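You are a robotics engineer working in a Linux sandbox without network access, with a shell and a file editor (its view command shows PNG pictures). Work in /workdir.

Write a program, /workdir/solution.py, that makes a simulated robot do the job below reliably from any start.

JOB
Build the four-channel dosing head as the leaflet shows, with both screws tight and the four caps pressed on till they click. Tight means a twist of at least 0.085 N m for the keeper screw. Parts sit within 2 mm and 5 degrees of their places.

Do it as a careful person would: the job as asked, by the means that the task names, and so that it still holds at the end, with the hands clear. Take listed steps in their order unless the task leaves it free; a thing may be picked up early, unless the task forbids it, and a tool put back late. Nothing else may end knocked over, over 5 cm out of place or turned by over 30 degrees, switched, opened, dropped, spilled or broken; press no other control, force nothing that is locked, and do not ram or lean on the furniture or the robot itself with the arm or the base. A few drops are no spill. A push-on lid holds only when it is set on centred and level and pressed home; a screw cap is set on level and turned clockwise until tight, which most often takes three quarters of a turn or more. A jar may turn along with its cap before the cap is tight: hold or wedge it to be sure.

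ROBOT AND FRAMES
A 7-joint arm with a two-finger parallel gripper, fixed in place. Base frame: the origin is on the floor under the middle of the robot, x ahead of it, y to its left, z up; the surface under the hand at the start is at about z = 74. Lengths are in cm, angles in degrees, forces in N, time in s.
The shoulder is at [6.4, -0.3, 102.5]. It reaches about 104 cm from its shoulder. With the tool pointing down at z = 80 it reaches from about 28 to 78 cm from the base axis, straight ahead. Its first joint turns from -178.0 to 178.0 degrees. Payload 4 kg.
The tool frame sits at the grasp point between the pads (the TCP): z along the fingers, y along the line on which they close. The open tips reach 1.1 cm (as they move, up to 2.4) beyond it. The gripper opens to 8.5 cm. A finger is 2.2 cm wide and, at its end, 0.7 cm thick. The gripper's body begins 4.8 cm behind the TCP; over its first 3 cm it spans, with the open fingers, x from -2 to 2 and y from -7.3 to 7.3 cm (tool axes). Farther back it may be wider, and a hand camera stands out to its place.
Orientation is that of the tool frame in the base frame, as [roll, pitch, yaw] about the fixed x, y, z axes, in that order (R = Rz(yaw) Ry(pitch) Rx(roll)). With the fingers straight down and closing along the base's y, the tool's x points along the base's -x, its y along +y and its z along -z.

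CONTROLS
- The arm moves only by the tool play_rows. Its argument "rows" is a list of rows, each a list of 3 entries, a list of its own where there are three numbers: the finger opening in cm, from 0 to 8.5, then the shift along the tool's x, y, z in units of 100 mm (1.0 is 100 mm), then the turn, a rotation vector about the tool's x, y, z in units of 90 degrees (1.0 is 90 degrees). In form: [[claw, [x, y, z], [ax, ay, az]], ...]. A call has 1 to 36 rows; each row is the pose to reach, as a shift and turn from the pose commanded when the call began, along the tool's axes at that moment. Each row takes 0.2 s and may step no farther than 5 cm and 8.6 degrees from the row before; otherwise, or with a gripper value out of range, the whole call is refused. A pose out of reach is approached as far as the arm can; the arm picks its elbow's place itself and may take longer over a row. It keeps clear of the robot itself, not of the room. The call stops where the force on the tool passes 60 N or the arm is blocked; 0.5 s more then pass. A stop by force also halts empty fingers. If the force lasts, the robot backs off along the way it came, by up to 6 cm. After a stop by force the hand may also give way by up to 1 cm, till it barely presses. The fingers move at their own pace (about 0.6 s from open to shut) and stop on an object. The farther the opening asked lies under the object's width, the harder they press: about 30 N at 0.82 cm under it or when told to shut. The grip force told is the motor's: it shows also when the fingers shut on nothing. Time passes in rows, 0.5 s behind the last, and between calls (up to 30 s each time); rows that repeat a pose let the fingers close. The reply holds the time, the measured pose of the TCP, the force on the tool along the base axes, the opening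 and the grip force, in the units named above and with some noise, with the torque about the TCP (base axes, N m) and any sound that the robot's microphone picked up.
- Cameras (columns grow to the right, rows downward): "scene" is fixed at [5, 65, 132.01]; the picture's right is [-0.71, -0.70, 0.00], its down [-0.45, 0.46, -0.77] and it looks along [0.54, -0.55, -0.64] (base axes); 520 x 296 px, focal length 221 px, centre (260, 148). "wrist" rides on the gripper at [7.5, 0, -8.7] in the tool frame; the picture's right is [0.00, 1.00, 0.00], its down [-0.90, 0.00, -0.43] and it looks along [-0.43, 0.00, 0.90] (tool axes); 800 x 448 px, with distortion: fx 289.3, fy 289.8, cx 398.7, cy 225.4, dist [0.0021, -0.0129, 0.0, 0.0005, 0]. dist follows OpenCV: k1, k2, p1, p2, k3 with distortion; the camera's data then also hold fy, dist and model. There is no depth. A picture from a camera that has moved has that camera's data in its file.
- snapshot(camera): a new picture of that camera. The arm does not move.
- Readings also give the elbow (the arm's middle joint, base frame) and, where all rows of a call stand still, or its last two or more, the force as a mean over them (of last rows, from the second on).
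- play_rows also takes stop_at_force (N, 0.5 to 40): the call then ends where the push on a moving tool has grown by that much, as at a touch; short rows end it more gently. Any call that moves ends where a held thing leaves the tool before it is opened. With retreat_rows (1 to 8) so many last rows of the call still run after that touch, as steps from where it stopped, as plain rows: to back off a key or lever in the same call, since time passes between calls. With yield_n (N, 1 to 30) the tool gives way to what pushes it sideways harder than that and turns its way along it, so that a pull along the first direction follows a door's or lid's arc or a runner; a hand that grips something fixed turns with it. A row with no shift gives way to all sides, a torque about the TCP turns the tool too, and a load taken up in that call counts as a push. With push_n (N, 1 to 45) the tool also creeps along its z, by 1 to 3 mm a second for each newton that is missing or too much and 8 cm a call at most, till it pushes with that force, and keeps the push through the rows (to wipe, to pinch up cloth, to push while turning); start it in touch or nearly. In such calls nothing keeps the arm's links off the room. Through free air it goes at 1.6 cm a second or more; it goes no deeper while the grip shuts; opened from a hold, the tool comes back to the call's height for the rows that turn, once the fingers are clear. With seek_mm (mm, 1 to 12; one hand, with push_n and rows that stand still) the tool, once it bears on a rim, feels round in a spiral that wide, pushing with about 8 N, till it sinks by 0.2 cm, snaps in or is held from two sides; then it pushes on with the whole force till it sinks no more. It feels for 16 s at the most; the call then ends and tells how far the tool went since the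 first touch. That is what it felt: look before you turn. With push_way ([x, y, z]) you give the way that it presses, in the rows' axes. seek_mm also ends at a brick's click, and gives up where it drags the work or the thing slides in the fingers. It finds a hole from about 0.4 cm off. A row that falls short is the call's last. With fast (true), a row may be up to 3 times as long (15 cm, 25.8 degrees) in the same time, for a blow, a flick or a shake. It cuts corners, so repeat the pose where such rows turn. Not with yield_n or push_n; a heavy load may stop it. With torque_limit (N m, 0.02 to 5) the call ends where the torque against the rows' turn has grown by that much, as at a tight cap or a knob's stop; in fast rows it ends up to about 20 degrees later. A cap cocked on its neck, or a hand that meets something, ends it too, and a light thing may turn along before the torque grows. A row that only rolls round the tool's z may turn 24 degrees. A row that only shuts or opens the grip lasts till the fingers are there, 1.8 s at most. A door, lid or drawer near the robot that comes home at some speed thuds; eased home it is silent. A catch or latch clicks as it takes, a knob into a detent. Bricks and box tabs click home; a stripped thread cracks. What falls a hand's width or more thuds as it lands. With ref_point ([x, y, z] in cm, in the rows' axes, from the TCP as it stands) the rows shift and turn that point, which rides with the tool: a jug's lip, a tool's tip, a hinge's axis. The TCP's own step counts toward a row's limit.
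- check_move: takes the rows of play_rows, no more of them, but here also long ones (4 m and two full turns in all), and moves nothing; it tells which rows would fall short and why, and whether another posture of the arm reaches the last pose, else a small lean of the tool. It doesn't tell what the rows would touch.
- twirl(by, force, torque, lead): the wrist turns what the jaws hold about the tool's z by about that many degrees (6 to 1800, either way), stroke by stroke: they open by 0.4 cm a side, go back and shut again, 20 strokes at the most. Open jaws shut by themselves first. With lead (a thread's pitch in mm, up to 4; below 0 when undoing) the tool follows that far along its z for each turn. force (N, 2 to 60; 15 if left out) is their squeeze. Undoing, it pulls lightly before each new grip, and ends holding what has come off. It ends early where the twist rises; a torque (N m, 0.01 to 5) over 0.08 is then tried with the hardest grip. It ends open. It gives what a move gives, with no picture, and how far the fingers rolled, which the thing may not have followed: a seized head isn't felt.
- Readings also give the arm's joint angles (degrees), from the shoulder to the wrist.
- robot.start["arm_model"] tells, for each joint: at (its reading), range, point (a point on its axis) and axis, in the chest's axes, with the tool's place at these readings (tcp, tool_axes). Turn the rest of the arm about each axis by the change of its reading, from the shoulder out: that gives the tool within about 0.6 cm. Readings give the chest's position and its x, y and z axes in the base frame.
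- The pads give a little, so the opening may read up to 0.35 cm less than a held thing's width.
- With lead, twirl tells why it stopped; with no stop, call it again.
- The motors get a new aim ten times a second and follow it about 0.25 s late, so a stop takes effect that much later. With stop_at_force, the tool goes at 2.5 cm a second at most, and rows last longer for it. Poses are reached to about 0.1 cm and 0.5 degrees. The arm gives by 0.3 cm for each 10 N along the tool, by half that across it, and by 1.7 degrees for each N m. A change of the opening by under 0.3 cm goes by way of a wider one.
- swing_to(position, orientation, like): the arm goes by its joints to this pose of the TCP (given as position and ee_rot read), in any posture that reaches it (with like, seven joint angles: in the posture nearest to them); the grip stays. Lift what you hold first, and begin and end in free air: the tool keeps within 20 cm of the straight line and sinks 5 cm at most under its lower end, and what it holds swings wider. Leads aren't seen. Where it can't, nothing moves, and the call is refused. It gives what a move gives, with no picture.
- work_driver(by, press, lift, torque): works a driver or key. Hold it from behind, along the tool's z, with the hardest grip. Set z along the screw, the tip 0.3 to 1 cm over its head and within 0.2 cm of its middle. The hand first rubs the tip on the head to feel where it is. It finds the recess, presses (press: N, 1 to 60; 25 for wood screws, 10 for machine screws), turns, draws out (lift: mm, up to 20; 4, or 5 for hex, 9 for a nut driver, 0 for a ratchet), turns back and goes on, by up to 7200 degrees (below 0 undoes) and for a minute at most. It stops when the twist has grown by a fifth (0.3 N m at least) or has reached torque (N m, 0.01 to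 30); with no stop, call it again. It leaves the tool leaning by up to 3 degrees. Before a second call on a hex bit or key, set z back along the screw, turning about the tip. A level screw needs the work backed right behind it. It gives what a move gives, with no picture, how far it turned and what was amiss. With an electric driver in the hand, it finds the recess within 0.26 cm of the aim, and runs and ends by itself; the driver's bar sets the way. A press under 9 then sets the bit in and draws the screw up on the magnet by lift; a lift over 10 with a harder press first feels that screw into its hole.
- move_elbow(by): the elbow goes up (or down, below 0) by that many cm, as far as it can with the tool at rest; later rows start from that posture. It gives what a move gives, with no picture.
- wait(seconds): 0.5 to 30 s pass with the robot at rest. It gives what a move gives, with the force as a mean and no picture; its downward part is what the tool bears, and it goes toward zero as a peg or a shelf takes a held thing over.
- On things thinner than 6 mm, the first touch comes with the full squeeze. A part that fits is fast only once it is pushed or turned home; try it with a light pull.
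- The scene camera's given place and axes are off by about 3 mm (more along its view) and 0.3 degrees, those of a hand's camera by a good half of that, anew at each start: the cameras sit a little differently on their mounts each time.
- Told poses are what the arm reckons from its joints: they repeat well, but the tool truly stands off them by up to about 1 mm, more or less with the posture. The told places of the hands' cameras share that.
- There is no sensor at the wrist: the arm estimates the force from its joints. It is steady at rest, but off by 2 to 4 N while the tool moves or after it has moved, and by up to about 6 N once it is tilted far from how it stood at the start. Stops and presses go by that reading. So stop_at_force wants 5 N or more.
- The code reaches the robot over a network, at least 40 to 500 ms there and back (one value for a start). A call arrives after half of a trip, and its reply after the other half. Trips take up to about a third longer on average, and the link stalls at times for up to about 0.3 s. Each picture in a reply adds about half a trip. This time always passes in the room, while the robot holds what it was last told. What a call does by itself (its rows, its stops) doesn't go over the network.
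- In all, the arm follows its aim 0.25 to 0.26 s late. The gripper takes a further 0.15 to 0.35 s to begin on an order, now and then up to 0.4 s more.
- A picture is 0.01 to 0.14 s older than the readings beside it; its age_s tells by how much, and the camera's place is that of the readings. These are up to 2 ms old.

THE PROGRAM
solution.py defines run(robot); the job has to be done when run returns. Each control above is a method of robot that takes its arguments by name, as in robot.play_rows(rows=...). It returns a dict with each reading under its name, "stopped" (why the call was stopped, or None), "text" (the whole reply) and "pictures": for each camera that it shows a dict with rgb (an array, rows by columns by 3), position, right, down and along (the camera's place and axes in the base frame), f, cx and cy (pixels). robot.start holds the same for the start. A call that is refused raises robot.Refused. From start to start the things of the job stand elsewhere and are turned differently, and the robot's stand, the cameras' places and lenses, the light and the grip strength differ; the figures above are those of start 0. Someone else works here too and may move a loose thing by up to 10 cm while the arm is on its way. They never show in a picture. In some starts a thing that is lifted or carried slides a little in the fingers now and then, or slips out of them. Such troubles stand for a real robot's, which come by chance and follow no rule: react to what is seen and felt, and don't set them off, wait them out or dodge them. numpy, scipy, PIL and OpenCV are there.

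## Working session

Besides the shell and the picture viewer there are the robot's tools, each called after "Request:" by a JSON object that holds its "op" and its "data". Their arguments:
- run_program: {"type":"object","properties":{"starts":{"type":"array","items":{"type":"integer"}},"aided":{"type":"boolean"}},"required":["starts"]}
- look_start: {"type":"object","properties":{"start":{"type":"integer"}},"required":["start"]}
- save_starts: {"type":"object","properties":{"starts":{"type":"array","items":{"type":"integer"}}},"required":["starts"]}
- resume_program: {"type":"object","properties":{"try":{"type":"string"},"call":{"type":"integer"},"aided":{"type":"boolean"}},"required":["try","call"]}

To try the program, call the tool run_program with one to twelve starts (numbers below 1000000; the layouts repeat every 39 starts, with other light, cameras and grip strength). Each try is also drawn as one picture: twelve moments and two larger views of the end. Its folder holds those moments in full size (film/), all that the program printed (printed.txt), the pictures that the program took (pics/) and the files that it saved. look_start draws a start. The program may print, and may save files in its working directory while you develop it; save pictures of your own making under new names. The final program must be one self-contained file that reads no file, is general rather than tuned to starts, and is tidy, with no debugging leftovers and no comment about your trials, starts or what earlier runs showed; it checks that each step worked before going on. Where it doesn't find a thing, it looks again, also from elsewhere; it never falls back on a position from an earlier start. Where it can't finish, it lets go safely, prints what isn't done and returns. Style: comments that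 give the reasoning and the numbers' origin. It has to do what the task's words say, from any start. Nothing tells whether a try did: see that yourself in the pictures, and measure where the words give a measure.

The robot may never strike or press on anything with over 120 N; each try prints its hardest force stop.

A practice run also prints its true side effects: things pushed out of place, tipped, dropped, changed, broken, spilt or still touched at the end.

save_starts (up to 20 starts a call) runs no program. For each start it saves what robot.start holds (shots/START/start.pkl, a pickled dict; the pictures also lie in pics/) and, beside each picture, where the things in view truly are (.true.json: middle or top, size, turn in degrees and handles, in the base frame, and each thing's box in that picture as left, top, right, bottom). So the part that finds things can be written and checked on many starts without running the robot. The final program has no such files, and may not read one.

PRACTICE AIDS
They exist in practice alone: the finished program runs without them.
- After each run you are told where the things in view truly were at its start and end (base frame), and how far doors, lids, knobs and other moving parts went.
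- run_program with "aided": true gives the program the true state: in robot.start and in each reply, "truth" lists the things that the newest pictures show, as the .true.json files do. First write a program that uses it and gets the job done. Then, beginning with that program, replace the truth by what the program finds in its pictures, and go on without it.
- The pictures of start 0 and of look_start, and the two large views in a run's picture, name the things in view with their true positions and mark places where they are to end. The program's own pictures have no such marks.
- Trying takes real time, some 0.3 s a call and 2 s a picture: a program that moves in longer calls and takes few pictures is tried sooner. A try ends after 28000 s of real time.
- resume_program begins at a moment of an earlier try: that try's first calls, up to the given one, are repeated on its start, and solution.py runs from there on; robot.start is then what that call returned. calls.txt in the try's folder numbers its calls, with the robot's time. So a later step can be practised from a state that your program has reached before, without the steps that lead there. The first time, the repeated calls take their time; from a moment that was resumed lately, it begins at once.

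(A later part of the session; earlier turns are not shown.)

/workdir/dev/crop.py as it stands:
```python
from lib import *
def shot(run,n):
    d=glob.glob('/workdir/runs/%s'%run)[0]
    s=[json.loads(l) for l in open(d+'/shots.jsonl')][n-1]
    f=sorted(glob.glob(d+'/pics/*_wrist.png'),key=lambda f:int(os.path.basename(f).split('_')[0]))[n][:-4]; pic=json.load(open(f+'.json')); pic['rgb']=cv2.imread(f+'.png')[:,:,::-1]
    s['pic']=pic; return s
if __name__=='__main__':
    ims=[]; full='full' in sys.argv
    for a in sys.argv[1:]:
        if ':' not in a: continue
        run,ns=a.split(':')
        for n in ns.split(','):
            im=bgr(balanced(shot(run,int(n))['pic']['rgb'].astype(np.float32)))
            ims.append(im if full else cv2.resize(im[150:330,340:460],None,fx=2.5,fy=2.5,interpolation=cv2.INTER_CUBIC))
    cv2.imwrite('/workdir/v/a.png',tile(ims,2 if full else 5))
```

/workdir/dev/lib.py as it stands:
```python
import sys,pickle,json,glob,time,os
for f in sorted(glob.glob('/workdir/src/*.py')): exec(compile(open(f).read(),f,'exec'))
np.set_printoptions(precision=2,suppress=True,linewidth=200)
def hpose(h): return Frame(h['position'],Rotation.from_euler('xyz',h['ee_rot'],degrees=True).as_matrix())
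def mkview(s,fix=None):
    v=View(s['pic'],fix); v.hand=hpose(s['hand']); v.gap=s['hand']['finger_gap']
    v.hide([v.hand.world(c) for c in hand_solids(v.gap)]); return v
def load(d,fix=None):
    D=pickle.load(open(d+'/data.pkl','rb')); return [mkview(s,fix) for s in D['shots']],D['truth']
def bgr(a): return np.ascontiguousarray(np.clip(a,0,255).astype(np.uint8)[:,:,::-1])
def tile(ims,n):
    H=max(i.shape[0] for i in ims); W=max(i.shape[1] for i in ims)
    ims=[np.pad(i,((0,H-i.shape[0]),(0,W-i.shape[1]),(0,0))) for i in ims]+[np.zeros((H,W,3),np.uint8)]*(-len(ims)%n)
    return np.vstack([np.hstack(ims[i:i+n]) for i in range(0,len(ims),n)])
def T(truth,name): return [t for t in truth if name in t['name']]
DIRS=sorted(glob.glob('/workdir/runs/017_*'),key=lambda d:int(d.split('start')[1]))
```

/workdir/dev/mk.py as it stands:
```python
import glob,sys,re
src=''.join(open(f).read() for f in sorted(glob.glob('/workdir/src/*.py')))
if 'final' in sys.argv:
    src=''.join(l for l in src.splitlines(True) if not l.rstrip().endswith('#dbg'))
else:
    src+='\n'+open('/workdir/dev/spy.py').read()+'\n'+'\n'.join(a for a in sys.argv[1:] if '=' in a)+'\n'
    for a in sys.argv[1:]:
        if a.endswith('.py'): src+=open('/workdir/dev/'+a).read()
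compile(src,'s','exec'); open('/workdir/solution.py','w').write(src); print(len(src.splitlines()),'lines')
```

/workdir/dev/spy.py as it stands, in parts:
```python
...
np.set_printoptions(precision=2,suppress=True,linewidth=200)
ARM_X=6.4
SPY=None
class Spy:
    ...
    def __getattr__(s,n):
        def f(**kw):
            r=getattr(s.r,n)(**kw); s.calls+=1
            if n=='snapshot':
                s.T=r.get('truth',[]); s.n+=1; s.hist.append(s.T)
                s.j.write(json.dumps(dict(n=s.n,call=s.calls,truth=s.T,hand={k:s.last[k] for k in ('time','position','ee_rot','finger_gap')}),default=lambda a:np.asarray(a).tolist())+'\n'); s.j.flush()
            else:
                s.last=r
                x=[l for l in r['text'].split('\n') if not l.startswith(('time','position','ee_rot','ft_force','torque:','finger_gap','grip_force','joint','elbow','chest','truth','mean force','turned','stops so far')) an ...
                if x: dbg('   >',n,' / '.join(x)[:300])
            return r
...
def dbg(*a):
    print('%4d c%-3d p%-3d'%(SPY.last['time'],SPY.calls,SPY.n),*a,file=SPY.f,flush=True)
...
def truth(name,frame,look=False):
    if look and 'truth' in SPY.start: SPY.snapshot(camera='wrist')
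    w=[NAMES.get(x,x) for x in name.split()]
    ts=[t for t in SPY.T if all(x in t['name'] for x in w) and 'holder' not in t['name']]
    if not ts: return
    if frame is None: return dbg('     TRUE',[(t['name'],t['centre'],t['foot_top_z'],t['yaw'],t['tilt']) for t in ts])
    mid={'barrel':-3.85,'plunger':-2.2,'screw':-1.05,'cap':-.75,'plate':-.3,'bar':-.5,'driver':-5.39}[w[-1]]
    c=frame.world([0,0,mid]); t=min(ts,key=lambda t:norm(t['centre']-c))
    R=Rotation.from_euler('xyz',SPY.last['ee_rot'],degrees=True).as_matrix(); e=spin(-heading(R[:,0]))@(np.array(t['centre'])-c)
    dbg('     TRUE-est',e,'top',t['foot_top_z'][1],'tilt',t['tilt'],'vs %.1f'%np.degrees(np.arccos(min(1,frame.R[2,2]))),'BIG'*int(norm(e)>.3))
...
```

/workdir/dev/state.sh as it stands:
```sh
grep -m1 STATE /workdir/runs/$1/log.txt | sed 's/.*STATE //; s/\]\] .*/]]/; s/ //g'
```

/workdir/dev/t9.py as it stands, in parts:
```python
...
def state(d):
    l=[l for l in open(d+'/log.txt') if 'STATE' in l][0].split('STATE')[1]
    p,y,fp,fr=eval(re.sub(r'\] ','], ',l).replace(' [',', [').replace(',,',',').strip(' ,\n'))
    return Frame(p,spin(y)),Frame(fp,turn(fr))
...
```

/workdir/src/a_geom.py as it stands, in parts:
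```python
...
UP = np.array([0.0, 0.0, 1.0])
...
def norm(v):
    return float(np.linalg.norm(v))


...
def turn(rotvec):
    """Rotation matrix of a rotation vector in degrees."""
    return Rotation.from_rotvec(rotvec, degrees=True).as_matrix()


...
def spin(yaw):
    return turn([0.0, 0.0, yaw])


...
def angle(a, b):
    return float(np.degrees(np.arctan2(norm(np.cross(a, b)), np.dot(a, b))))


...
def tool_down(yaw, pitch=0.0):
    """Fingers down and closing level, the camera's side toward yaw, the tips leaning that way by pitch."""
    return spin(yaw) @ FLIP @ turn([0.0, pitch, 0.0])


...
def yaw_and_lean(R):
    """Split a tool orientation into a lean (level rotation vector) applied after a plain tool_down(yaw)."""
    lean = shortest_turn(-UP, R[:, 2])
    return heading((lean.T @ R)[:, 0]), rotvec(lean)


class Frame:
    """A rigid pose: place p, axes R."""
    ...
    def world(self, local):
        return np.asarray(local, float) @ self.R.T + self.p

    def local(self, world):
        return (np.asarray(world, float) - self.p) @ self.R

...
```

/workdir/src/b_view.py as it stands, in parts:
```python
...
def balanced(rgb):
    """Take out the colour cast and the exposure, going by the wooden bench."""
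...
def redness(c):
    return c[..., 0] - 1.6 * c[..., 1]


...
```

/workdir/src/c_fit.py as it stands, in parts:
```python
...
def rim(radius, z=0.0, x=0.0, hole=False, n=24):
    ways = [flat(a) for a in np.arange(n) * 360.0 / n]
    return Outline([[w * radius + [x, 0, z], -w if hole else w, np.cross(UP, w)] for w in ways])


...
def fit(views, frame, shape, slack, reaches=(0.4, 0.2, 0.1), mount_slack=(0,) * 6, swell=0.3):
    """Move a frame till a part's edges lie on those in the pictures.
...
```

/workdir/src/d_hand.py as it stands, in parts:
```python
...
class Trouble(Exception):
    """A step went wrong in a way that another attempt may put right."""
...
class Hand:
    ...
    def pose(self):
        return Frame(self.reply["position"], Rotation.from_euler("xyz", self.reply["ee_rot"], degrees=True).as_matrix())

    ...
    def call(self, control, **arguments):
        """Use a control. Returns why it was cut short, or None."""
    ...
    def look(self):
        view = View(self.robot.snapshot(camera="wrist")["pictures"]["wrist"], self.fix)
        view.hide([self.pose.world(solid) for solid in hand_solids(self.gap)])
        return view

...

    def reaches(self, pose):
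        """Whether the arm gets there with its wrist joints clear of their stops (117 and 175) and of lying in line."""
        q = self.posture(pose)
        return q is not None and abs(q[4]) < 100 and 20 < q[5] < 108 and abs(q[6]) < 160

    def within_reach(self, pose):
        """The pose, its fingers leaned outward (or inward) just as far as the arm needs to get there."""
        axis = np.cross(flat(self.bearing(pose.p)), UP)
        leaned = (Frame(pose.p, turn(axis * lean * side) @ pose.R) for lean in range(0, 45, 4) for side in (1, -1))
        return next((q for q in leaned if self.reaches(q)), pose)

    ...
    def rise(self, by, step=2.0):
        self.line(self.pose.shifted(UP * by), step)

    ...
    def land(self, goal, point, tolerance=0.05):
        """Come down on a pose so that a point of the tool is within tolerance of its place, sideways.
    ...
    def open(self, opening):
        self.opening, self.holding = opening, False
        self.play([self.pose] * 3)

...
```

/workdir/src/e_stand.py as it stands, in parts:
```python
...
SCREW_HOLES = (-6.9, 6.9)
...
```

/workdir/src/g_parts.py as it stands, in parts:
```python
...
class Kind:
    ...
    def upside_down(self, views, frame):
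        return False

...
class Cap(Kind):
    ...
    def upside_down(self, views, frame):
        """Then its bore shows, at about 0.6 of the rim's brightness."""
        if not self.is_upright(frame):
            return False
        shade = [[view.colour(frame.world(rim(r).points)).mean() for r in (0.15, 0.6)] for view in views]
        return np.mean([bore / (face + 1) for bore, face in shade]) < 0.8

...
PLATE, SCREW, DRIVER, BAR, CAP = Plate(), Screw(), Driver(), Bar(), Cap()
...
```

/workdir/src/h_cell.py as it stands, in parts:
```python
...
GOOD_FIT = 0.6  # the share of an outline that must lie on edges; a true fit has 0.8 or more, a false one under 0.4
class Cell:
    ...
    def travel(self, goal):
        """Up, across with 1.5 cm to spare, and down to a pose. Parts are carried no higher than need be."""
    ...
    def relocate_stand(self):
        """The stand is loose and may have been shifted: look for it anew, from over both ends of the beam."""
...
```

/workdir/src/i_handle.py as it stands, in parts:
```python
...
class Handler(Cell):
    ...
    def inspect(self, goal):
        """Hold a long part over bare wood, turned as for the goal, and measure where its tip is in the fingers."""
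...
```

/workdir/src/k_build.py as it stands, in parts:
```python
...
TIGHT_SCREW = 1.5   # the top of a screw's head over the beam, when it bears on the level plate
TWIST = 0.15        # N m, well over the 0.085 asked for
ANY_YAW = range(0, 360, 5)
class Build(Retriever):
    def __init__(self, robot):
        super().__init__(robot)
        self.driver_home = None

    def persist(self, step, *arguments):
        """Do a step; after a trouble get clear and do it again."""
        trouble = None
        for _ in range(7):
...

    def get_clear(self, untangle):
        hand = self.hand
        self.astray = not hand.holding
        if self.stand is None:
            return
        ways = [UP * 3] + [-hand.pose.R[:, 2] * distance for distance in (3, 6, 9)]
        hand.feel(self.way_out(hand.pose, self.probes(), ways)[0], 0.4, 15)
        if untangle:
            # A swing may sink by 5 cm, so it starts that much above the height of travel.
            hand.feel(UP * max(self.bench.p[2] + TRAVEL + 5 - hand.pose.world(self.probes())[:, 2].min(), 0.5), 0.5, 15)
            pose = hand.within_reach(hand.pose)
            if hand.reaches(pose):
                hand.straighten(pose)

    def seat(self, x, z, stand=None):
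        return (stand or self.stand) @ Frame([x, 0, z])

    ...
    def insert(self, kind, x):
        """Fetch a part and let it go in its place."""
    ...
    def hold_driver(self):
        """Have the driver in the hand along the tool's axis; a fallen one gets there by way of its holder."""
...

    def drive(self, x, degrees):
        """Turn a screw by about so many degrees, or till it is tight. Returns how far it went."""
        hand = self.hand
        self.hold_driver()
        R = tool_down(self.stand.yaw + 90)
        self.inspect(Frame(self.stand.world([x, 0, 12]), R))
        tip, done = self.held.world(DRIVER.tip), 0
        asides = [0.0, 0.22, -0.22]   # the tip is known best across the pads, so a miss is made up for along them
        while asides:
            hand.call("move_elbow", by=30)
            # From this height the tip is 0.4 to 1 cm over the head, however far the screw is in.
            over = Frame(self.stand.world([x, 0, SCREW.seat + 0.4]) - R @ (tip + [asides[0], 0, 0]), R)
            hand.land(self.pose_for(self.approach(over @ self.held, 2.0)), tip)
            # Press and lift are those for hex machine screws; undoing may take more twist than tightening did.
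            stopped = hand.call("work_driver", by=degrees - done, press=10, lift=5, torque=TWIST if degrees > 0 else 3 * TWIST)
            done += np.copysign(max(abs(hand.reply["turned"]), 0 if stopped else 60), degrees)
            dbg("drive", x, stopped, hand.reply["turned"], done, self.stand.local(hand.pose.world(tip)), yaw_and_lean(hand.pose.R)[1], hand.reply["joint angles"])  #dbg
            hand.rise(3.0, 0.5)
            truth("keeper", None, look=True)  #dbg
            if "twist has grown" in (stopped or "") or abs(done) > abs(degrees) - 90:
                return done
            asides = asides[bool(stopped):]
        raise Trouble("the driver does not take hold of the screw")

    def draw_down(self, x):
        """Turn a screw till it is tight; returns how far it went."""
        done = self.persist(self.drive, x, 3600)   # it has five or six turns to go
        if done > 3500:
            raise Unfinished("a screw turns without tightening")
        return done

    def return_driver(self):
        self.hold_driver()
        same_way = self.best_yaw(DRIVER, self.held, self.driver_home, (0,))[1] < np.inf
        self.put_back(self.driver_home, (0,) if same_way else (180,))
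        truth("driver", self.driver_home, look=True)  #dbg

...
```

Request:
{"op": "resume_program", "data": {"try": "021_start0", "call": 200, "aided": true}}

```text
start 0: the program crashed; ended at 1990 s after 319 calls; force stops 0; side effects: none; picture: runs/022_start0/film.png
truly, at the start (base frame, cm): wide syringe barrel middle [44.5, 50.9, 78.2], turned -50.0 degrees; wide plunger middle [71.5, 13.9, 78.6], turned -38.0 degrees; narrow syringe barrel middle [39.6, 56.7, 78.2], turned -50.0 degrees; narrow plunger middle [65.5, 18.6, 78.6], turned -38.0 degrees; narrow syringe barrel middle [42.0, 53.8, 78.2], turned -50.0 degrees; narrow plunger middle [68.5, 16.3, 78.6], turned -38.0 degrees; wide syringe barrel middle [46.9, 48.0, 78.2], turned -50.0 degrees; wide plunger middle [74.5, 11.6, 78.6], turned -38.0 degrees; keeper plate middle [22.4, 40.4, 74.3], turned -44.0 degrees; drive bar middle [32.7, 21.7, 75.7], turned -27.0 degrees; retaining cap middle [55.6, -1.2, 74.7], turned -174.0 degrees; retaining cap middle [52.3, 5.4, 74.7], turned 97.0 degrees; retaining cap middle [63.7, 28.9, 74.7], turned 117.0 degrees; retaining cap middle [43.4, 13.7, 74.7], turned 46.0 degrees; keeper screw middle [50.7, 42.1, 75.0], turned 21.0 degrees; head stand middle [44.9, 30.8, 81.8], turned -45.0 degrees
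truly, at the end (base frame, cm): wide syringe barrel middle [41.8, 34.0, 81.0], turned -90.0 degrees; narrow syringe barrel middle [46.0, 29.8, 81.0], turned -19.0 degrees; narrow syringe barrel middle [43.9, 31.9, 81.0], turned -19.0 degrees; wide syringe barrel middle [48.1, 27.6, 81.0], turned 161.0 degrees; keeper plate middle [44.9, 30.8, 83.8], turned 134.0 degrees; drive bar middle [44.9, 30.8, 86.6], turned -45.0 degrees; retaining cap middle [55.6, -1.2, 74.7], turned -174.0 degrees; retaining cap middle [52.3, 5.4, 74.7], turned 97.0 degrees; retaining cap middle [43.4, 13.7, 74.7], turned 46.0 degrees; green hex driver middle [61.5, 11.4, 79.7], turned 42.0 degrees; screw holder middle [58.8, 14.3, 75.7], turned -49.0 degrees; plunger holder middle [70.0, 15.1, 75.9], turned -38.0 degrees; plate rest middle [32.7, 21.8, 74.6], turned -27.0 degrees; head stand middle [44.9, 30.8, 81.8], turned -45.0 degrees
Traceback (most recent call last):
  File "solution.py", line 2018, in run
    f()
    ~^^
  File "solution.py", line 1820, in mount
    self.persist(self.insert, kind, x)
    ~~~~~~~~~~~~^^^^^^^^^^^^^^^^^^^^^^
  File "solution.py", line 1743, in persist
    return step(*arguments)
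  File "solution.py", line 1789, in insert
    self.obtain(kind)
    ~~~~~~~~~~~^^^^^^
  File "solution.py", line 1516, in obtain
    if sighted and self.pick(kind, sighted[0]):
                   ~~~~~~~~~^^^^^^^^^^^^^^^^^^
  File "solution.py", line 1369, in pick
    dbg("above", round(agree, 2), part.p, rotvec(part.R).round(1), "INVERTED" * kind.upside_down([above], part))  #dbg
                                                                   ~~~~~~~~~~~^~~~~~~~~~~~~~~~~~~~~~~~~~~~~~~~~
TypeError: can't multiply sequence by non-int of type 'numpy.bool'
```

```bash
cd /workdir; grep -v move_elbow runs/022_start0/log.txt | sed "s/keeper //g" | cut -c1-230
```

```text
 557 c17  p8   == driver
 557 c17  p8   grip (0, 0, 0.0) 0.041021819976060796
 565 c19  p9   above 0.91 [61.4  11.23 85.1 ] [ 0.   0.  41.7] 
 568 c21  p10       TRUE-est [ 0.06  0.06 -0.08] top 85.1 tilt 1 vs 0.0 
 576 c25  p11  gripped 1.8 [-0.01 -0.    0.17] 0.015867070673611625 [0.4, 0.0, 1.3]
 582 c28  p12  inspected 1.0 [-0.    0.    0.04] [ 0.2 -0.9 -0. ]
 582 c28  p12       TRUE-est [-0.01 -0.01 -0.07] top 90.8 tilt 2 vs 1.0 
 587 c31  p13  stand 0.65 [-0.01  0.05  0.  ] 0.26
 649 c33  p13  drive 6.9 None 499.0 499.0 [ 6.79 -0.14  1.76] [ 1.24 -0.22  0.  ] [15.3, 32.6, -24.2, 81.5, 12.8, 67.9, -122.6]
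 651 c35  p14       TRUE [('plate', [45.0, 30.9, 83.8], [83.5, 84.1], 135.0, 0), ('screw', [40.0, 35.7, 84.2], [83.1, 85.2], -118.0, 0), ('screw', [49.8, 25.9, 84.0], [82.9, 85.0], -84.0, 0)]
 658 c37  p15  inspected 1.0 [ 0.   -0.   -0.02] [-0.3 -0.1 -0. ]
 658 c37  p15       TRUE-est [-0.04  0.05 -0.06] top 96.7 tilt 1 vs 0.6 
 663 c40  p16  stand 0.84 [0.02 0.08 0.  ] 0.19
 730 c42  p16  drive -6.9 None 614.0 614.0 [-6.95 -0.23  2.15] [ 0.43 -0.82  0.  ] [64.0, 29.3, 27.6, 85.8, -14.0, 67.5, -173.8]
 732 c44  p17       TRUE [('plate', [45.0, 30.9, 83.8], [83.5, 84.1], 135.0, 0), ('screw', [40.0, 35.7, 84.0], [82.9, 85.0], -147.0, 0), ('screw', [49.8, 25.9, 84.0], [82.9, 85.0], -84.0, 0)]
 741 c47  p18  stand 0.72 [-0.03  0.08  0.  ] 0.11
 796 c49  p18  drive -6.9 None 280.0 894.0 [-6.98 -0.08  1.75] [ 0.03 -0.22  0.  ] [71.0, 32.6, 40.4, 85.1, -21.7, 70.1, -173.9]
 798 c51  p19       TRUE [('plate', [45.0, 30.9, 83.8], [83.5, 84.1], 135.0, 0), ('screw', [40.0, 35.7, 83.8], [82.8, 84.9], 118.0, 0), ('screw', [49.8, 25.9, 84.0], [82.9, 85.0], -84.0, 0)]
 807 c54  p20  stand 0.91 [-0.    0.05  0.  ] 0.11
 872 c57  p20  drive -6.9 None 270.0 1164.0 [-7.02 -0.06  1.67] [ 0.31 -1.    0.  ] [71.6, 31.9, 40.3, 86.3, -21.2, 68.7, -174.0]
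 874 c59  p21       TRUE [('plate', [45.0, 30.9, 83.8], [83.5, 84.1], 135.0, 0), ('screw', [40.0, 35.7, 83.7], [82.6, 84.7], 7.0, 0), ('screw', [49.8, 25.9, 84.0], [82.9, 85.0], -84.0, 0)]
 884 c62  p22  stand 0.77 [-0.01  0.08  0.  ] 0.18
 965 c64  p22  drive -6.9 None 259.0 1423.0 [-6.93 -0.02  1.46] [ 0.72 -0.97  0.  ] [73.7, 32.8, 44.6, 87.1, -24.2, 68.8, -173.5]
 967 c66  p23       TRUE [('plate', [44.9, 30.8, 83.9], [83.4, 84.5], 136.0, 2), ('screw', [40.0, 35.7, 83.6], [82.5, 84.6], -53.0, 0), ('screw', [49.8, 25.9, 84.0], [82.9, 85.0], -84.0, 0)]
 976 c69  p24  stand 0.85 [-0.    0.05  0.  ] 0.12
 990 c71  p24     > work_driver stopped: the twist has grown
 990 c71  p24  drive -6.9 the twist has grown 20.0 1443.0 [-6.95 -0.06  0.99] [0.64 1.04 0.  ] [55.5, 29.8, 16.1, 85.3, -9.8, 66.6, -34.3]
 992 c73  p25       TRUE [('plate', [44.9, 30.8, 83.9], [83.4, 84.5], 136.0, 2), ('screw', [40.0, 35.7, 83.6], [82.5, 84.6], -80.0, 0), ('screw', [49.8, 25.9, 84.0], [82.9, 85.0], -84.0, 0)]
 996 c75  p26  inspected 1.0 [-0.   -0.    0.05] [ 0.3 -0.1  0. ]
 996 c75  p26       TRUE-est [-0.05  0.02 -0.09] top 96.8 tilt 1 vs 0.9 
1001 c78  p27  stand 0.75 [-0.02  0.05  0.  ] 0.16
1066 c80  p27     > work_driver stopped: the bit has found no recess
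1066 c80  p27  drive -6.9 the bit has found no recess 0.0 0.0 [-6.9   0.08  1.11] [0.46 0.56 0.  ] [72.6, 34.3, 44.7, 85.5, -25.5, 70.8, -97.6]
1068 c82  p28       TRUE [('plate', [44.9, 30.9, 83.9], [83.4, 84.5], 135.0, 2), ('screw', [40.0, 35.7, 83.6], [82.5, 84.6], -51.0, 0), ('screw', [49.8, 25.9, 84.0], [82.9, 85.0], -84.0, 0)]
1076 c85  p29  stand 0.74 [0.01 0.08 0.  ] -0.06
1118 c87  p29  drive -6.9 None -198.0 -198.0 [-6.84 -0.    1.31] [ 1.39 -0.6   0.  ] [21.7, 34.1, -39.8, 85.3, 22.6, 67.3, 174.3]
1121 c89  p30       TRUE [('plate', [44.9, 30.8, 83.8], [83.5, 84.1], 134.0, 0), ('screw', [40.0, 35.7, 83.7], [82.6, 84.7], -31.0, 0), ('screw', [49.8, 25.9, 84.0], [82.9, 85.0], -84.0, 0)]
1129 c91  p31  inspected 1.0 [-0.   -0.   -0.09] [-0.3 -0.1  0. ]
1129 c91  p31       TRUE-est [-0.01 -0.03  0.  ] top 96.8 tilt 1 vs 1.3 
1134 c94  p32  stand 0.87 [-0.06  0.02  0.  ] -0.06
1204 c98  p32     > work_driver stopped: the bit has found no recess
1204 c98  p32  drive 6.9 the bit has found no recess 0.0 0.0 [ 6.86 -0.21  1.62] [-0.49 -0.54  0.  ] [5.5, 38.2, -45.2, 80.1, 28.1, 72.9, 100.8]
1206 c100 p33       TRUE [('plate', [44.9, 30.8, 83.8], [83.5, 84.1], 134.0, 0), ('screw', [40.0, 35.7, 83.7], [82.6, 84.7], -31.0, 0), ('screw', [49.8, 25.9, 83.9], [82.9, 85.0], 100.0, 0)]
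1214 c103 p34  stand 0.75 [-0.05  0.01  0.  ] 0.13
1280 c105 p34     > work_driver stopped: the bit has found no recess
1280 c105 p34  drive 6.9 the bit has found no recess 0.0 0.0 [ 6.45 -0.4   1.57] [-0.3  -0.27  0.  ] [-4.4, 52.2, -76.4, 80.2, 50.7, 85.7, 62.2]
1282 c107 p35       TRUE [('plate', [44.9, 30.8, 83.8], [83.5, 84.1], 134.0, 0), ('screw', [40.0, 35.7, 83.7], [82.6, 84.7], -31.0, 0), ('screw', [49.8, 25.9, 83.9], [82.8, 84.9], -89.0, 0)]
1290 c110 p36  stand 0.86 [-0.03  0.05  0.  ] 0.06
1345 c112 p36  drive 6.9 None 281.0 281.0 [ 6.82 -0.16  1.74] [ 0.27 -0.75  0.  ] [52.7, 33.3, 37.0, 82.6, -20.5, 70.1, -173.9]
1347 c114 p37       TRUE [('plate', [44.9, 30.8, 83.8], [83.5, 84.1], 134.0, 0), ('screw', [40.0, 35.7, 83.7], [82.6, 84.7], -31.0, 0), ('screw', [49.8, 25.9, 83.7], [82.7, 84.8], 165.0, 0)]
1357 c118 p38  stand 0.88 [-0.04  0.06  0.  ] -0.03
1410 c120 p38     > work_driver stopped: the twist has grown
1410 c120 p38  drive 6.9 the twist has grown 235.0 516.0 [ 6.92 -0.1   0.97] [ 0.74 -0.54  0.  ] [11.9, 34.5, -31.0, 81.7, 18.1, 67.9, -158.7]
1412 c122 p39       TRUE [('plate', [44.9, 30.8, 83.8], [83.5, 84.1], 135.0, 0), ('screw', [40.0, 35.7, 83.7], [82.6, 84.7], -31.0, 0), ('screw', [49.8, 25.9, 83.6], [82.6, 84.7], 104.0, 0)]
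1419 c124 p40  inspected 1.0 [0.   0.   0.05] [-0.   0.6 -0. ]
1419 c124 p40       TRUE-est [-0.02 -0.03 -0.  ] top 96.8 tilt 1 vs 0.7 
1425 c127 p41  stand 0.87 [0.01 0.08 0.  ] 0.05
1489 c129 p41     > work_driver stopped: the bit has left its recess
1489 c129 p41  drive -6.9 the bit has left its recess 315.0 315.0 [-7.45 -0.65  0.84] [ 0.04 -0.94  0.  ] [25.0, 33.2, -36.6, 86.4, 21.7, 66.9, -94.8]
1491 c131 p42       TRUE [('plate', [44.9, 30.8, 83.8], [83.5, 84.1], 134.0, 0), ('screw', [40.0, 35.7, 83.7], [82.6, 84.7], -127.0, 0), ('screw', [49.8, 25.9, 83.6], [82.6, 84.7], 104.0, 0)]
1498 c134 p43  stand 0.57 [ 0.   -0.01  0.  ] 0.05
1510 c138 p45  relocated 0.77 [-0.02  0.06  0.  ] 0.26
1516 c140 p46  stand 0.81 [ 0.02 -0.03  0.  ] -0.35
1539 c143 p46     > work_driver stopped: the twist has grown
1539 c143 p46  drive -6.9 the twist has grown 137.0 452.0 [-6.91 -0.06  1.02] [-0.04 -1.43  0.  ] [58.0, 29.0, 17.0, 86.6, -7.9, 64.6, -156.3]
1542 c145 p47       TRUE [('plate', [44.9, 30.8, 83.8], [83.5, 84.1], 134.0, 0), ('screw', [40.0, 35.7, 83.6], [82.6, 84.7], 99.0, 0), ('screw', [49.8, 25.9, 83.6], [82.6, 84.7], 104.0, 0)]
1549 c147 p48  inspected 1.0 [ 0.   -0.   -0.05] [ 0.2  0.1 -0. ]
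1549 c147 p48       TRUE-est [-0.01  0.03 -0.  ] top 96.7 tilt 0 vs 0.4 
1554 c150 p49  stand 0.83 [-0.02 -0.03  0.  ] -0.14
1578 c152 p49     > work_driver stopped: the twist has grown
1578 c152 p49  drive 6.9 the twist has grown 20.0 20.0 [ 6.87 -0.11  0.97] [0.53 0.25 0.  ] [29.7, 31.3, -0.5, 81.7, -0.4, 67.0, -35.6]
1580 c154 p50       TRUE [('plate', [44.9, 30.8, 83.8], [83.5, 84.1], 134.0, 0), ('screw', [40.0, 35.7, 83.6], [82.6, 84.7], 100.0, 0), ('screw', [49.8, 25.9, 83.6], [82.6, 84.7], 87.0, 0)]
1580 c154 p50  yaw 0 0.01
1585 c156 p51  inspected 1.0 [-0.    0.   -0.02] [-0.1  0.1 -0. ]
1585 c156 p51       TRUE-est [-0.    0.06 -0.06] top 90.8 tilt 0 vs 0.6 
1603 c161 p51  down -0.07 False
1606 c164 p52       TRUE-est [ 0.2   0.09 -0.06] top 85.1 tilt 2 vs 0.3 
1619 c167 p52  pressed -0.04 [0.8, -0.7, 3.1] False 
1632 c171 p52  pressed -0.02 [-0.1, -1.1, 2.2] False 
1667 c189 p60  == mount blue plunger -4.5
1667 c189 p60  grip (350, 0, 0.0) 0.030264453145788565
1674 c191 p61  above 1.0 [71.57 13.98 80.87] [0. 0. 0.] 
1676 c193 p62       TRUE-est [-0.05 -0.09 -0.07] top 82.8 tilt 0 vs 0.0 
1683 c197 p63  gripped 1.48 [-0.02  0.    1.29] 0.23316831282894526 [1.0, 0.3, -0.3]
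1686 c198 p63  yaw 205 0.07
1690 c200 p64  inspected 1.0 [-0.    0.    0.01] [ 0.2 -0.5 -0. ]
1690 c200 p64       TRUE-est [-0.09 -0.04 -0.1 ] top 88.5 tilt 1 vs 0.5 
1694 c202 p65  stand 0.96 [0. 0. 0.] -0.27
1712 c206 p65  down -0.13 False
1725 c210 p65  pressed -0.05 [-0.2, 0.0, 0.1] False 
1727 c212 p66       TRUE-est [-0.01 -0.04 -0.17] top 88.0 tilt 0 vs 0.0 
1727 c212 p66  == mount yellow plunger -1.5
1727 c212 p66  grip (60, 0, 0.0) 0.2657931917323451
1732 c214 p67  above 1.0 [65.57 18.66 80.86] [0. 0. 0.] 
1735 c216 p68       TRUE-est [-0.07  0.04 -0.07] top 82.8 tilt 0 vs 0.0 
1742 c220 p69  gripped 1.48 [ 0.08 -0.    1.36] 0.1786048946400942 [-0.3, 0.0, 0.9]
1745 c221 p69  yaw 195 0.07
1749 c223 p70  inspected 1.0 [-0.    0.    0.09] [-0.8 -0.7 -0. ]
1749 c223 p70       TRUE-est [-0.01 -0.04 -0.21] top 88.3 tilt 0 vs 1.0 
1754 c225 p71  stand 0.89 [-0.01  0.01  0.  ] -0.28
1771 c229 p71  down 0.01 True
1784 c233 p71  pressed -0.08 [0.2, 0.4, 1.4] False 
1785 c235 p72       TRUE-est [-0.04 -0.06 -0.17] top 88.0 tilt 0 vs 0.0 
1785 c235 p72  == mount yellow plunger 1.5
1785 c235 p72  grip (10, 0, 0.0) 0.009634094687617157
1790 c237 p73  above 1.0 [68.57 16.34 80.87] [0. 0. 0.] 
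1792 c239 p74       TRUE-est [-0.06 -0.02 -0.07] top 82.8 tilt 0 vs 0.0 
1799 c243 p75  gripped 1.48 [-0.02 -0.    1.32] 0.2603802427572843 [-1.2, 2.1, -1.0]
1802 c244 p75  yaw 195 0.07
1806 c246 p76  inspected 1.0 [ 0.   -0.    0.04] [-0.6 -1.1  0. ]
1806 c246 p76       TRUE-est [-0.05  0.01 -0.05] top 88.5 tilt 0 vs 1.4 
1810 c248 p77  stand 1.0 [-0.03  0.01  0.  ] -0.21
1827 c252 p77  down -0.07 True
1839 c256 p77  pressed -0.07 [0.6, -1.3, 2.7] False 
1841 c258 p78       TRUE-est [-0.07 -0.07 -0.17] top 88.0 tilt 0 vs 0.0 
1841 c258 p78  == mount blue plunger 4.5
1841 c258 p78  grip (10, 7, 0.0) 0.3593658440305068
1846 c260 p79  above 1.0 [74.52 11.62 80.87] [0. 0. 0.] 
1848 c262 p80       TRUE-est [-0.02 -0.01 -0.07] top 82.8 tilt 0 vs 0.0 
1855 c266 p81  gripped 1.48 [0.11 0.   1.29] 0.20527159346936505 [-0.7, 0.7, -0.9]
1858 c267 p81  yaw 185 0.1
1862 c269 p82  inspected 1.0 [0.  0.  0.1] [-0.3 -0.4 -0. ]
1862 c269 p82       TRUE-est [-0.04 -0.07 -0.2 ] top 88.3 tilt 0 vs 0.6 
1866 c271 p83  stand 0.93 [-0.02 -0.02  0.  ] -0.05
1884 c275 p83  down 0.03 True
1897 c279 p83  pressed -0.06 [-0.5, -1.5, -0.3] False 
1898 c281 p84       TRUE-est [-0.1  -0.08 -0.17] top 88.0 tilt 0 vs 0.0 
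1898 c281 p84  == mount drive bar 0
1898 c281 p84  grip (0, 0, 0.0) 0.19742315631717094
1904 c283 p85  above 0.81 [32.84 21.78 76.2 ] [  0.5   0.2 -27.4] 
1907 c285 p86       TRUE-est [-0.06 -0.14 -0.07] top 76.2 tilt 0 vs 0.0 
1914 c288 p86  gripped 2.4 [0.01 0.   1.5 ] None [-1.3, -0.1, 2.4]
1916 c289 p86  yaw 0 0.09
1920 c291 p87  stand 0.9 [ 0.03 -0.04  0.  ] -0.11
1933 c294 p87  down 0.04 True
1946 c298 p87  pressed -0.02 [0.4, -2.4, -0.2] False 
1947 c300 p88       TRUE-est [-0.05 -0.13 -0.07] top 87.1 tilt 0 vs 0.0 
1981 c317 p96  == mount cap -4.5
1981 c317 p96  grip (0, 0, 0.0) 8.554930694979153e-05
```

```bash
cd /workdir; grep -h -E "^(None|the |worked|over|   > turned)" runs/014_start0/printed.txt runs/013_start0/printed.txt | cut -c1-150; grep -h work_driver runs/014_start0/calls.txt
```

```text
over t 332.3 [49.77, 25.78, 96.68] [179.8, 0.2, 45.0] F [-1.0, -0.3, 0.0] T [-0.04, -0.24, 0.31] gap 1.8 30.1
   > turned: 281.0
worked t 411.7 [49.82, 25.84, 96.17] [179.8, -0.6, -162.2] F [1.2, 0.0, 0.1] T [-0.06, 0.01, 0.38] gap 1.8 29.3
None [53.2, 34.6, 39.5, 80.9, -22.3, 72.9, -174.2] [49.52981274 25.72800818 85.22252229]
   > turned: 776.0
worked t 467.1 [49.62, 25.87, 96.15] [-179.9, 0.3, -153.4] F [-2.1, 0.0, -0.7] T [-0.04, -0.31, 0.27] gap 1.8 29.8
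None [43.8, 31.1, 21.6, 81.9, -11.7, 68.9, -174.2] [49.52982166 25.74067754 85.19923918]
   > turned: 820.0
worked t 516.7 [49.8, 25.9, 95.14] [-179.9, 0.4, -71.1] F [0.2, -0.9, 0.7] T [0.08, -0.15, 0.11] gap 1.8 30.1
the twist has grown [15.4, 33.9, -25.0, 81.1, 14.3, 68.0, -113.1] [49.90988274 25.81138977 84.18901406]
over t 527.9 [40.0, 35.49, 96.7] [-179.9, -0.2, 44.6] F [-0.7, -1.1, 0.9] T [0.0, -0.31, 0.48] gap 1.8 29.6
   > turned: 449.0
worked t 596.0 [40.02, 35.68, 96.08] [-179.9, 0.3, -141.6] F [-1.4, 0.7, 0.4] T [-0.08, -0.31, 0.1] gap 1.8 29.7
None [66.6, 30.8, 32.6, 85.2, -17.0, 68.7, -173.2] [39.95817329 35.53496935 85.12923918]
   > turned: 549.0
worked t 635.8 [40.06, 35.62, 95.42] [-180.0, 0.5, -89.9] F [1.4, 0.4, 0.2] T [0.03, 0.21, 0.15] gap 1.8 30.0
the twist has grown [38.7, 29.7, -11.5, 84.9, 5.9, 65.6, -140.9] [40.11631979 35.51978662 84.46870764]
over t 323.2 [49.91, 25.9, 96.64] [-180.0, 0.3, 44.7] F [-0.5, -0.3, 0.3] T [0.0, 0.04, 0.19] gap 1.8 29.5
   > turned: 0.0
worked t 386.6 [50.13, 25.66, 96.12] [-178.6, -0.8, 159.9] F [-0.5, -1.2, 1.2] T [0.23, -0.21, 0.19] gap 1.8 29.5
over t 397.7 [40.02, 35.73, 96.68] [179.7, -0.1, 44.7] F [0.2, 1.8, -1.4] T [-0.23, -0.03, 0.31] gap 1.8 29.8
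   > turned: 381.0
worked t 466.4 [39.86, 35.68, 96.45] [-179.7, 0.0, -146.6] F [-2.2, -0.3, 0.1] T [-0.1, -0.39, 0.16] gap 1.8 29.6
   > turned: 907.0
worked t 515.6 [39.9, 35.7, 96.16] [-179.8, -0.4, -134.8] F [1.4, -1.0, 0.0] T [0.07, 0.12, 0.16] gap 1.8 30.0
   > turned: 769.0
worked t 566.8 [39.99, 35.69, 95.13] [-179.8, -0.2, -17.6] F [0.4, -0.5, 1.1] T [0.04, -0.16, 0.3] gap 1.8 29.8
223 411.7 s work_driver
225 467.1 s work_driver
227 516.7 s work_driver
236 596.0 s work_driver
238 635.8 s work_driver
```

```bash
cd /workdir/dev; python crop.py 022_start0:13,32,41,43 full
```

```text
(no output)
```

View /workdir/v/a.png

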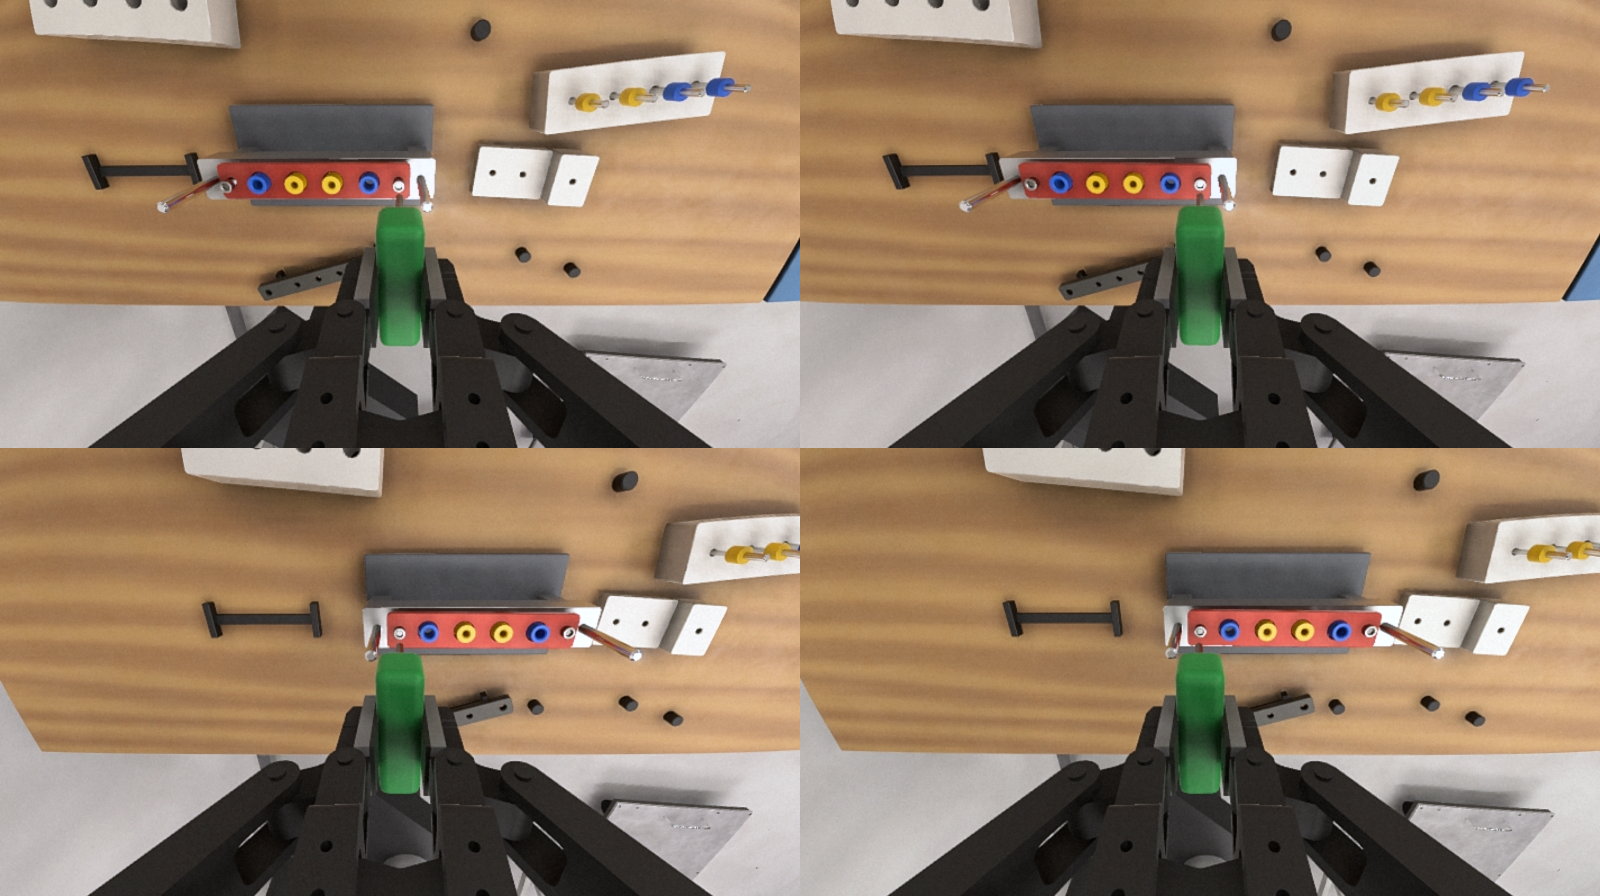

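```bash
cd /workdir/dev; cat > t11.py <<'E'
from crop import *
st=eval(os.popen('sh state.sh 021_start0').read()); S=Frame(st[0],spin(st[1])); fix=Frame(st[2],turn(st[3]))
for n in (13,16,18,20,22,24,27,29,32,34,36,38,41,43,46,49):
    s=shot('022_start0',n); v=mkview(s,fix)
    x=6.9*np.sign(S.local(v.hand.p)[0])
    t=min(T(s['truth'],'keeper screw'),key=lambda t:norm(t['centre']-S.world([x,0,1])))
    top=t['foot_top_z'][1]-83.2
    out=[]
    for r,tint in ((0.48,unwooden),(0.48,bright),(0.48,lambda c:-redness(c))):
        f,q=fit([v],S@Frame([x,0,top]),lambda v,f:[(rim(r,n=32),tint)],(0.3,0.3,0,0,0,0),(0.35,0.2,0.12))
        out+=[S.local(f.p)[:2]-[x,0],round(q,2)]
    print(n,x,round(top,1),*out,S.local(t['centre'])[:2]-[x,0])
E
python t11.py; python - <<'E'
import sys; sys.path.insert(0,'/workdir/dev')
from crop import *
ims=[]
for n in (13,16,18,22,27,32,34,41,43,49):
    im=bgr(balanced(shot('022_start0',n)['pic']['rgb'].astype(np.float32)))
    ims.append(cv2.resize(im[165:215,375:425],None,fx=5,fy=5,interpolation=cv2.INTER_CUBIC))
cv2.imwrite('/workdir/v/a.png',tile(ims,5))
E
```

```text
13 6.9 2.0 [0.02 0.04] 1.0 [0.02 0.01] 1.0 [0.02 0.02] 1.0 [-0.04 -0.07]
16 -6.9 2.0 [-0.    0.01] 1.0 [-0.   -0.01] 1.0 [-0. -0.] 1.0 [-0.1  -0.08]
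18 -6.9 1.8 [-0.03  0.04] 1.0 [-0.03  0.01] 1.0 [-0.03  0.02] 1.0 [-0.1  -0.08]
20 -6.9 1.7 [-0.02  0.01] 1.0 [-0.01 -0.01] 1.0 [-0.02 -0.01] 1.0 [-0.1  -0.08]
22 -6.9 1.5 [-0.03  0.01] 1.0 [-0.03 -0.  ] 1.0 [-0.03  0.  ] 1.0 [-0.1  -0.08]
24 -6.9 1.4 [-0.02 -0.01] 1.0 [-0.01 -0.02] 1.0 [-0.02 -0.02] 1.0 [-0.1  -0.08]
27 -6.9 1.4 [-0.04  0.01] 1.0 [-0.04 -0.  ] 1.0 [-0.04 -0.  ] 1.0 [-0.1  -0.08]
29 -6.9 1.4 [-0.01 -0.01] 1.0 [-0.01 -0.02] 1.0 [-0.01 -0.02] 1.0 [-0.1  -0.08]
32 6.9 1.8 [-0.04  0.03] 1.0 [-0.03  0.01] 1.0 [-0.04  0.02] 1.0 [-0.04 -0.07]
34 6.9 1.8 [-0.01  0.02] 1.0 [-0.01 -0.  ] 1.0 [-0.01  0.  ] 1.0 [-0.04 -0.07]
36 6.9 1.7 [-0.02  0.02] 1.0 [-0.01 -0.  ] 1.0 [-0.02  0.  ] 1.0 [-0.04 -0.07]
38 6.9 1.6 [-0.03  0.05] 1.0 [-0.02  0.03] 1.0 [-0.02  0.03] 1.0 [-0.04 -0.07]
41 -6.9 1.5 [-0.    0.01] 1.0 [-0.   -0.01] 1.0 [-0.01 -0.  ] 1.0 [-0.1  -0.08]
43 -6.9 1.5 [-0.01  0.  ] 1.0 [-0.01 -0.01] 1.0 [-0.01 -0.01] 1.0 [-0.1  -0.08]
46 -6.9 1.5 [-0.01 -0.  ] 1.0 [-0.01 -0.02] 1.0 [-0.02 -0.02] 1.0 [-0.1  -0.08]
49 6.9 1.5 [0.   0.03] 1.0 [0. 0.] 1.0 [-0.    0.01] 1.0 [-0.04 -0.07]
```

View /workdir/v/a.png

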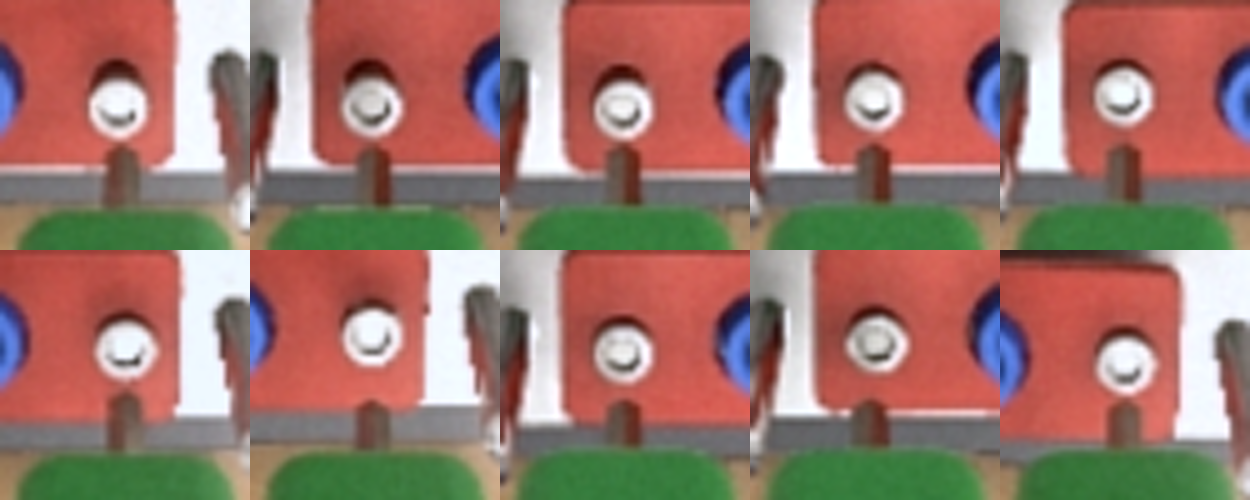

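```bash
cd /workdir; python - <<'E'
s=open('src/k_build.py').read()
a=s.index('    def drive(self'); b=s.index('    def draw_down')
s=s[:a]+'''    def aim_driver(self, x, aside):
        """Bring the driver's tip just over a screw's head, as the camera shows it."""
        hand, R = self.hand, tool_down(self.stand.yaw + 90)
        self.hold_driver()
        self.inspect(Frame(self.stand.world([x, 0, 12]), R))
        hand.call("move_elbow", by=30)
        tip, head = self.held.world(DRIVER.tip), self.seat(x, self.heads[x])
        self.travel(Frame(head.p + UP * 2.7 - R @ tip, R))
        head, agree = fit([hand.look()], head, SCREW.shape, (0.3, 0.3, 0, 0, 0, 0), (0.35, 0.2, 0.12))
        dbg("head", round(agree, 2), self.stand.local(head.p), "tip", tip)  #dbg
        if agree < GOOD_FIT:
            self.relocate_stand()
            raise Trouble("a screw's head does not show")
        hand.land(Frame(head.p + UP * 0.65 - R @ (tip + [aside, 0, 0]), R), tip)

    def drive(self, x, degrees):
        """Turn a screw by about so many degrees, or till it is tight. Returns how far it went."""
        hand, done = self.hand, 0
        asides = [0.0, 0.0, 0.12, -0.12]   # the tip is known least well along the pads
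        while asides:
            engaged, self.bit_at = self.bit_at == x and angle(hand.pose.R[:, 2], -UP) < 1.8, None
            if not engaged:
                self.aim_driver(x, asides[0])
            # Press and lift are those for hex machine screws; undoing may take more twist than tightening did.
            stopped = hand.call("work_driver", by=degrees - done, press=10, lift=5, torque=TWIST if degrees > 0 else 3 * TWIST)
            turned = np.copysign(max(abs(hand.reply["turned"]), 0 if stopped else 60), degrees)
            tight = "twist has grown" in (stopped or "")
            tip = self.stand.local((hand.pose @ self.held).world(DRIVER.tip))
            self.heads[x] = tip[2] + RECESS if tight else max(self.heads[x] - PITCH * turned / 360, TIGHT_SCREW)
            done += turned
            dbg("drive", x, stopped, hand.reply["turned"], done, tip, yaw_and_lean(hand.pose.R)[1], np.round(hand.reply["joint angles"]))  #dbg
            truth("keeper", None, look=True)  #dbg
            if stopped and not tight:
                hand.rise(2.0, 0.5)
                asides.pop(0)
            else:
                self.bit_at = x
            if tight or abs(done) > abs(degrees) - 90:
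                return done
        raise Trouble("the driver does not take hold of the screw")

'''+s[b:]
s=s.replace('''TWIST = 0.15 ''','''PITCH, RECESS = 0.1, 0.35   # how far a screw sinks in a turn, and the bit into its head
TWIST = 0.15 ''')
s=s.replace('''        self.driver_home = None

''','''        self.driver_home = None
        self.bit_at = None   # the screw that the driver's tip is at
        self.heads = dict.fromkeys(SCREW_HOLES, SCREW.seat)

''',1)
s=s.replace('''    def return_driver(self):
''','''    def return_driver(self):
        self.bit_at = None
''')
open('src/k_build.py','w').write(s)
s=open('src/i_handle.py').read()
s=s.replace('"INVERTED" * kind.upside_down([above], part)','"INVERTED" * int(kind.upside_down([above], part))')
open('src/i_handle.py','w').write(s)
s=open('dev/spy.py').read()
s=s.replace("ARM_X=6.4","ARM_X=6.0").replace(" and 'stops so far' not in l]"," and 'stops so far' not in l and 'approached as far' not in l*(n=='move_elbow')]")
s=s.replace("[(t['name'],t['centre'],t['foot_top_z'],t['yaw'],t['tilt']) for t in ts]","[(t['name'][7:],t['foot_top_z'][1],t['tilt']) for t in ts]")
open('dev/spy.py','w').write(s)
E
python dev/mk.py
```

```text
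2020 lines
```

```bash
cd /workdir; python - <<'E'
s=open('src/d_hand.py').read()
s=s.replace("def reaches(self, pose):","def reaches(self, pose, roll=160):").replace("abs(q[6]) < 160","abs(q[6]) <= roll").replace("if self.reaches(q)), pose)","if self.reaches(q, 180)), pose)")
open('src/d_hand.py','w').write(s)
s=open('src/k_build.py').read()
s=s.replace('''            engaged, self.bit_at = self.bit_at == x and angle(hand.pose.R[:, 2], -UP) < 1.8, None
            if not engaged:
                self.aim_driver(x, asides[0])
''','''            if self.bit_at != x or angle(hand.pose.R[:, 2], -UP) > 1.8:   # a hex bit binds when it leans
                self.leave_screw()
                self.aim_driver(x, asides[0])
            self.bit_at = x
''').replace('''                hand.rise(2.0, 0.5)
                asides.pop(0)
            else:
                self.bit_at = x
''','''                self.leave_screw()
                asides.pop(0)
''').replace('''    def return_driver(self):
        self.bit_at = None
''','''    def return_driver(self):
        self.leave_screw()
''').replace('''    def aim_driver(''','''    def leave_screw(self):
        if self.bit_at is not None:
            self.bit_at = None
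            self.hand.rise(2.0, 0.5)

    def aim_driver(''')
s=s.replace('''    def get_clear(self, untangle):
        hand = self.hand
''','''    def get_clear(self, untangle):
        hand, self.bit_at = self.hand, None
''')
open('src/k_build.py','w').write(s)
E
python dev/mk.py
cat > dev/brief.sh <<'E'
# the notable lines of runs
for d in /workdir/runs/$1; do echo "#### $(basename $d) $(tail -n1 $d/log.txt | cut -c1-16)"; grep -E "TROUBLE|GAVE|BIG|leads|examined|snatch|free place|set down|relocated|bad grip|not near|INVERTED|whole|thud|drive [-6].* the bit|above 0\.[0-6]|stand 0\.[0-5]|inspected 0\.[0-5]|head 0\.[0-7]|DROP" $d/log.txt | cut -c1-${2:-200}; tail -n 3 $d/printed.txt | cut -c1-200; done
E
```

```text
2024 lines
```

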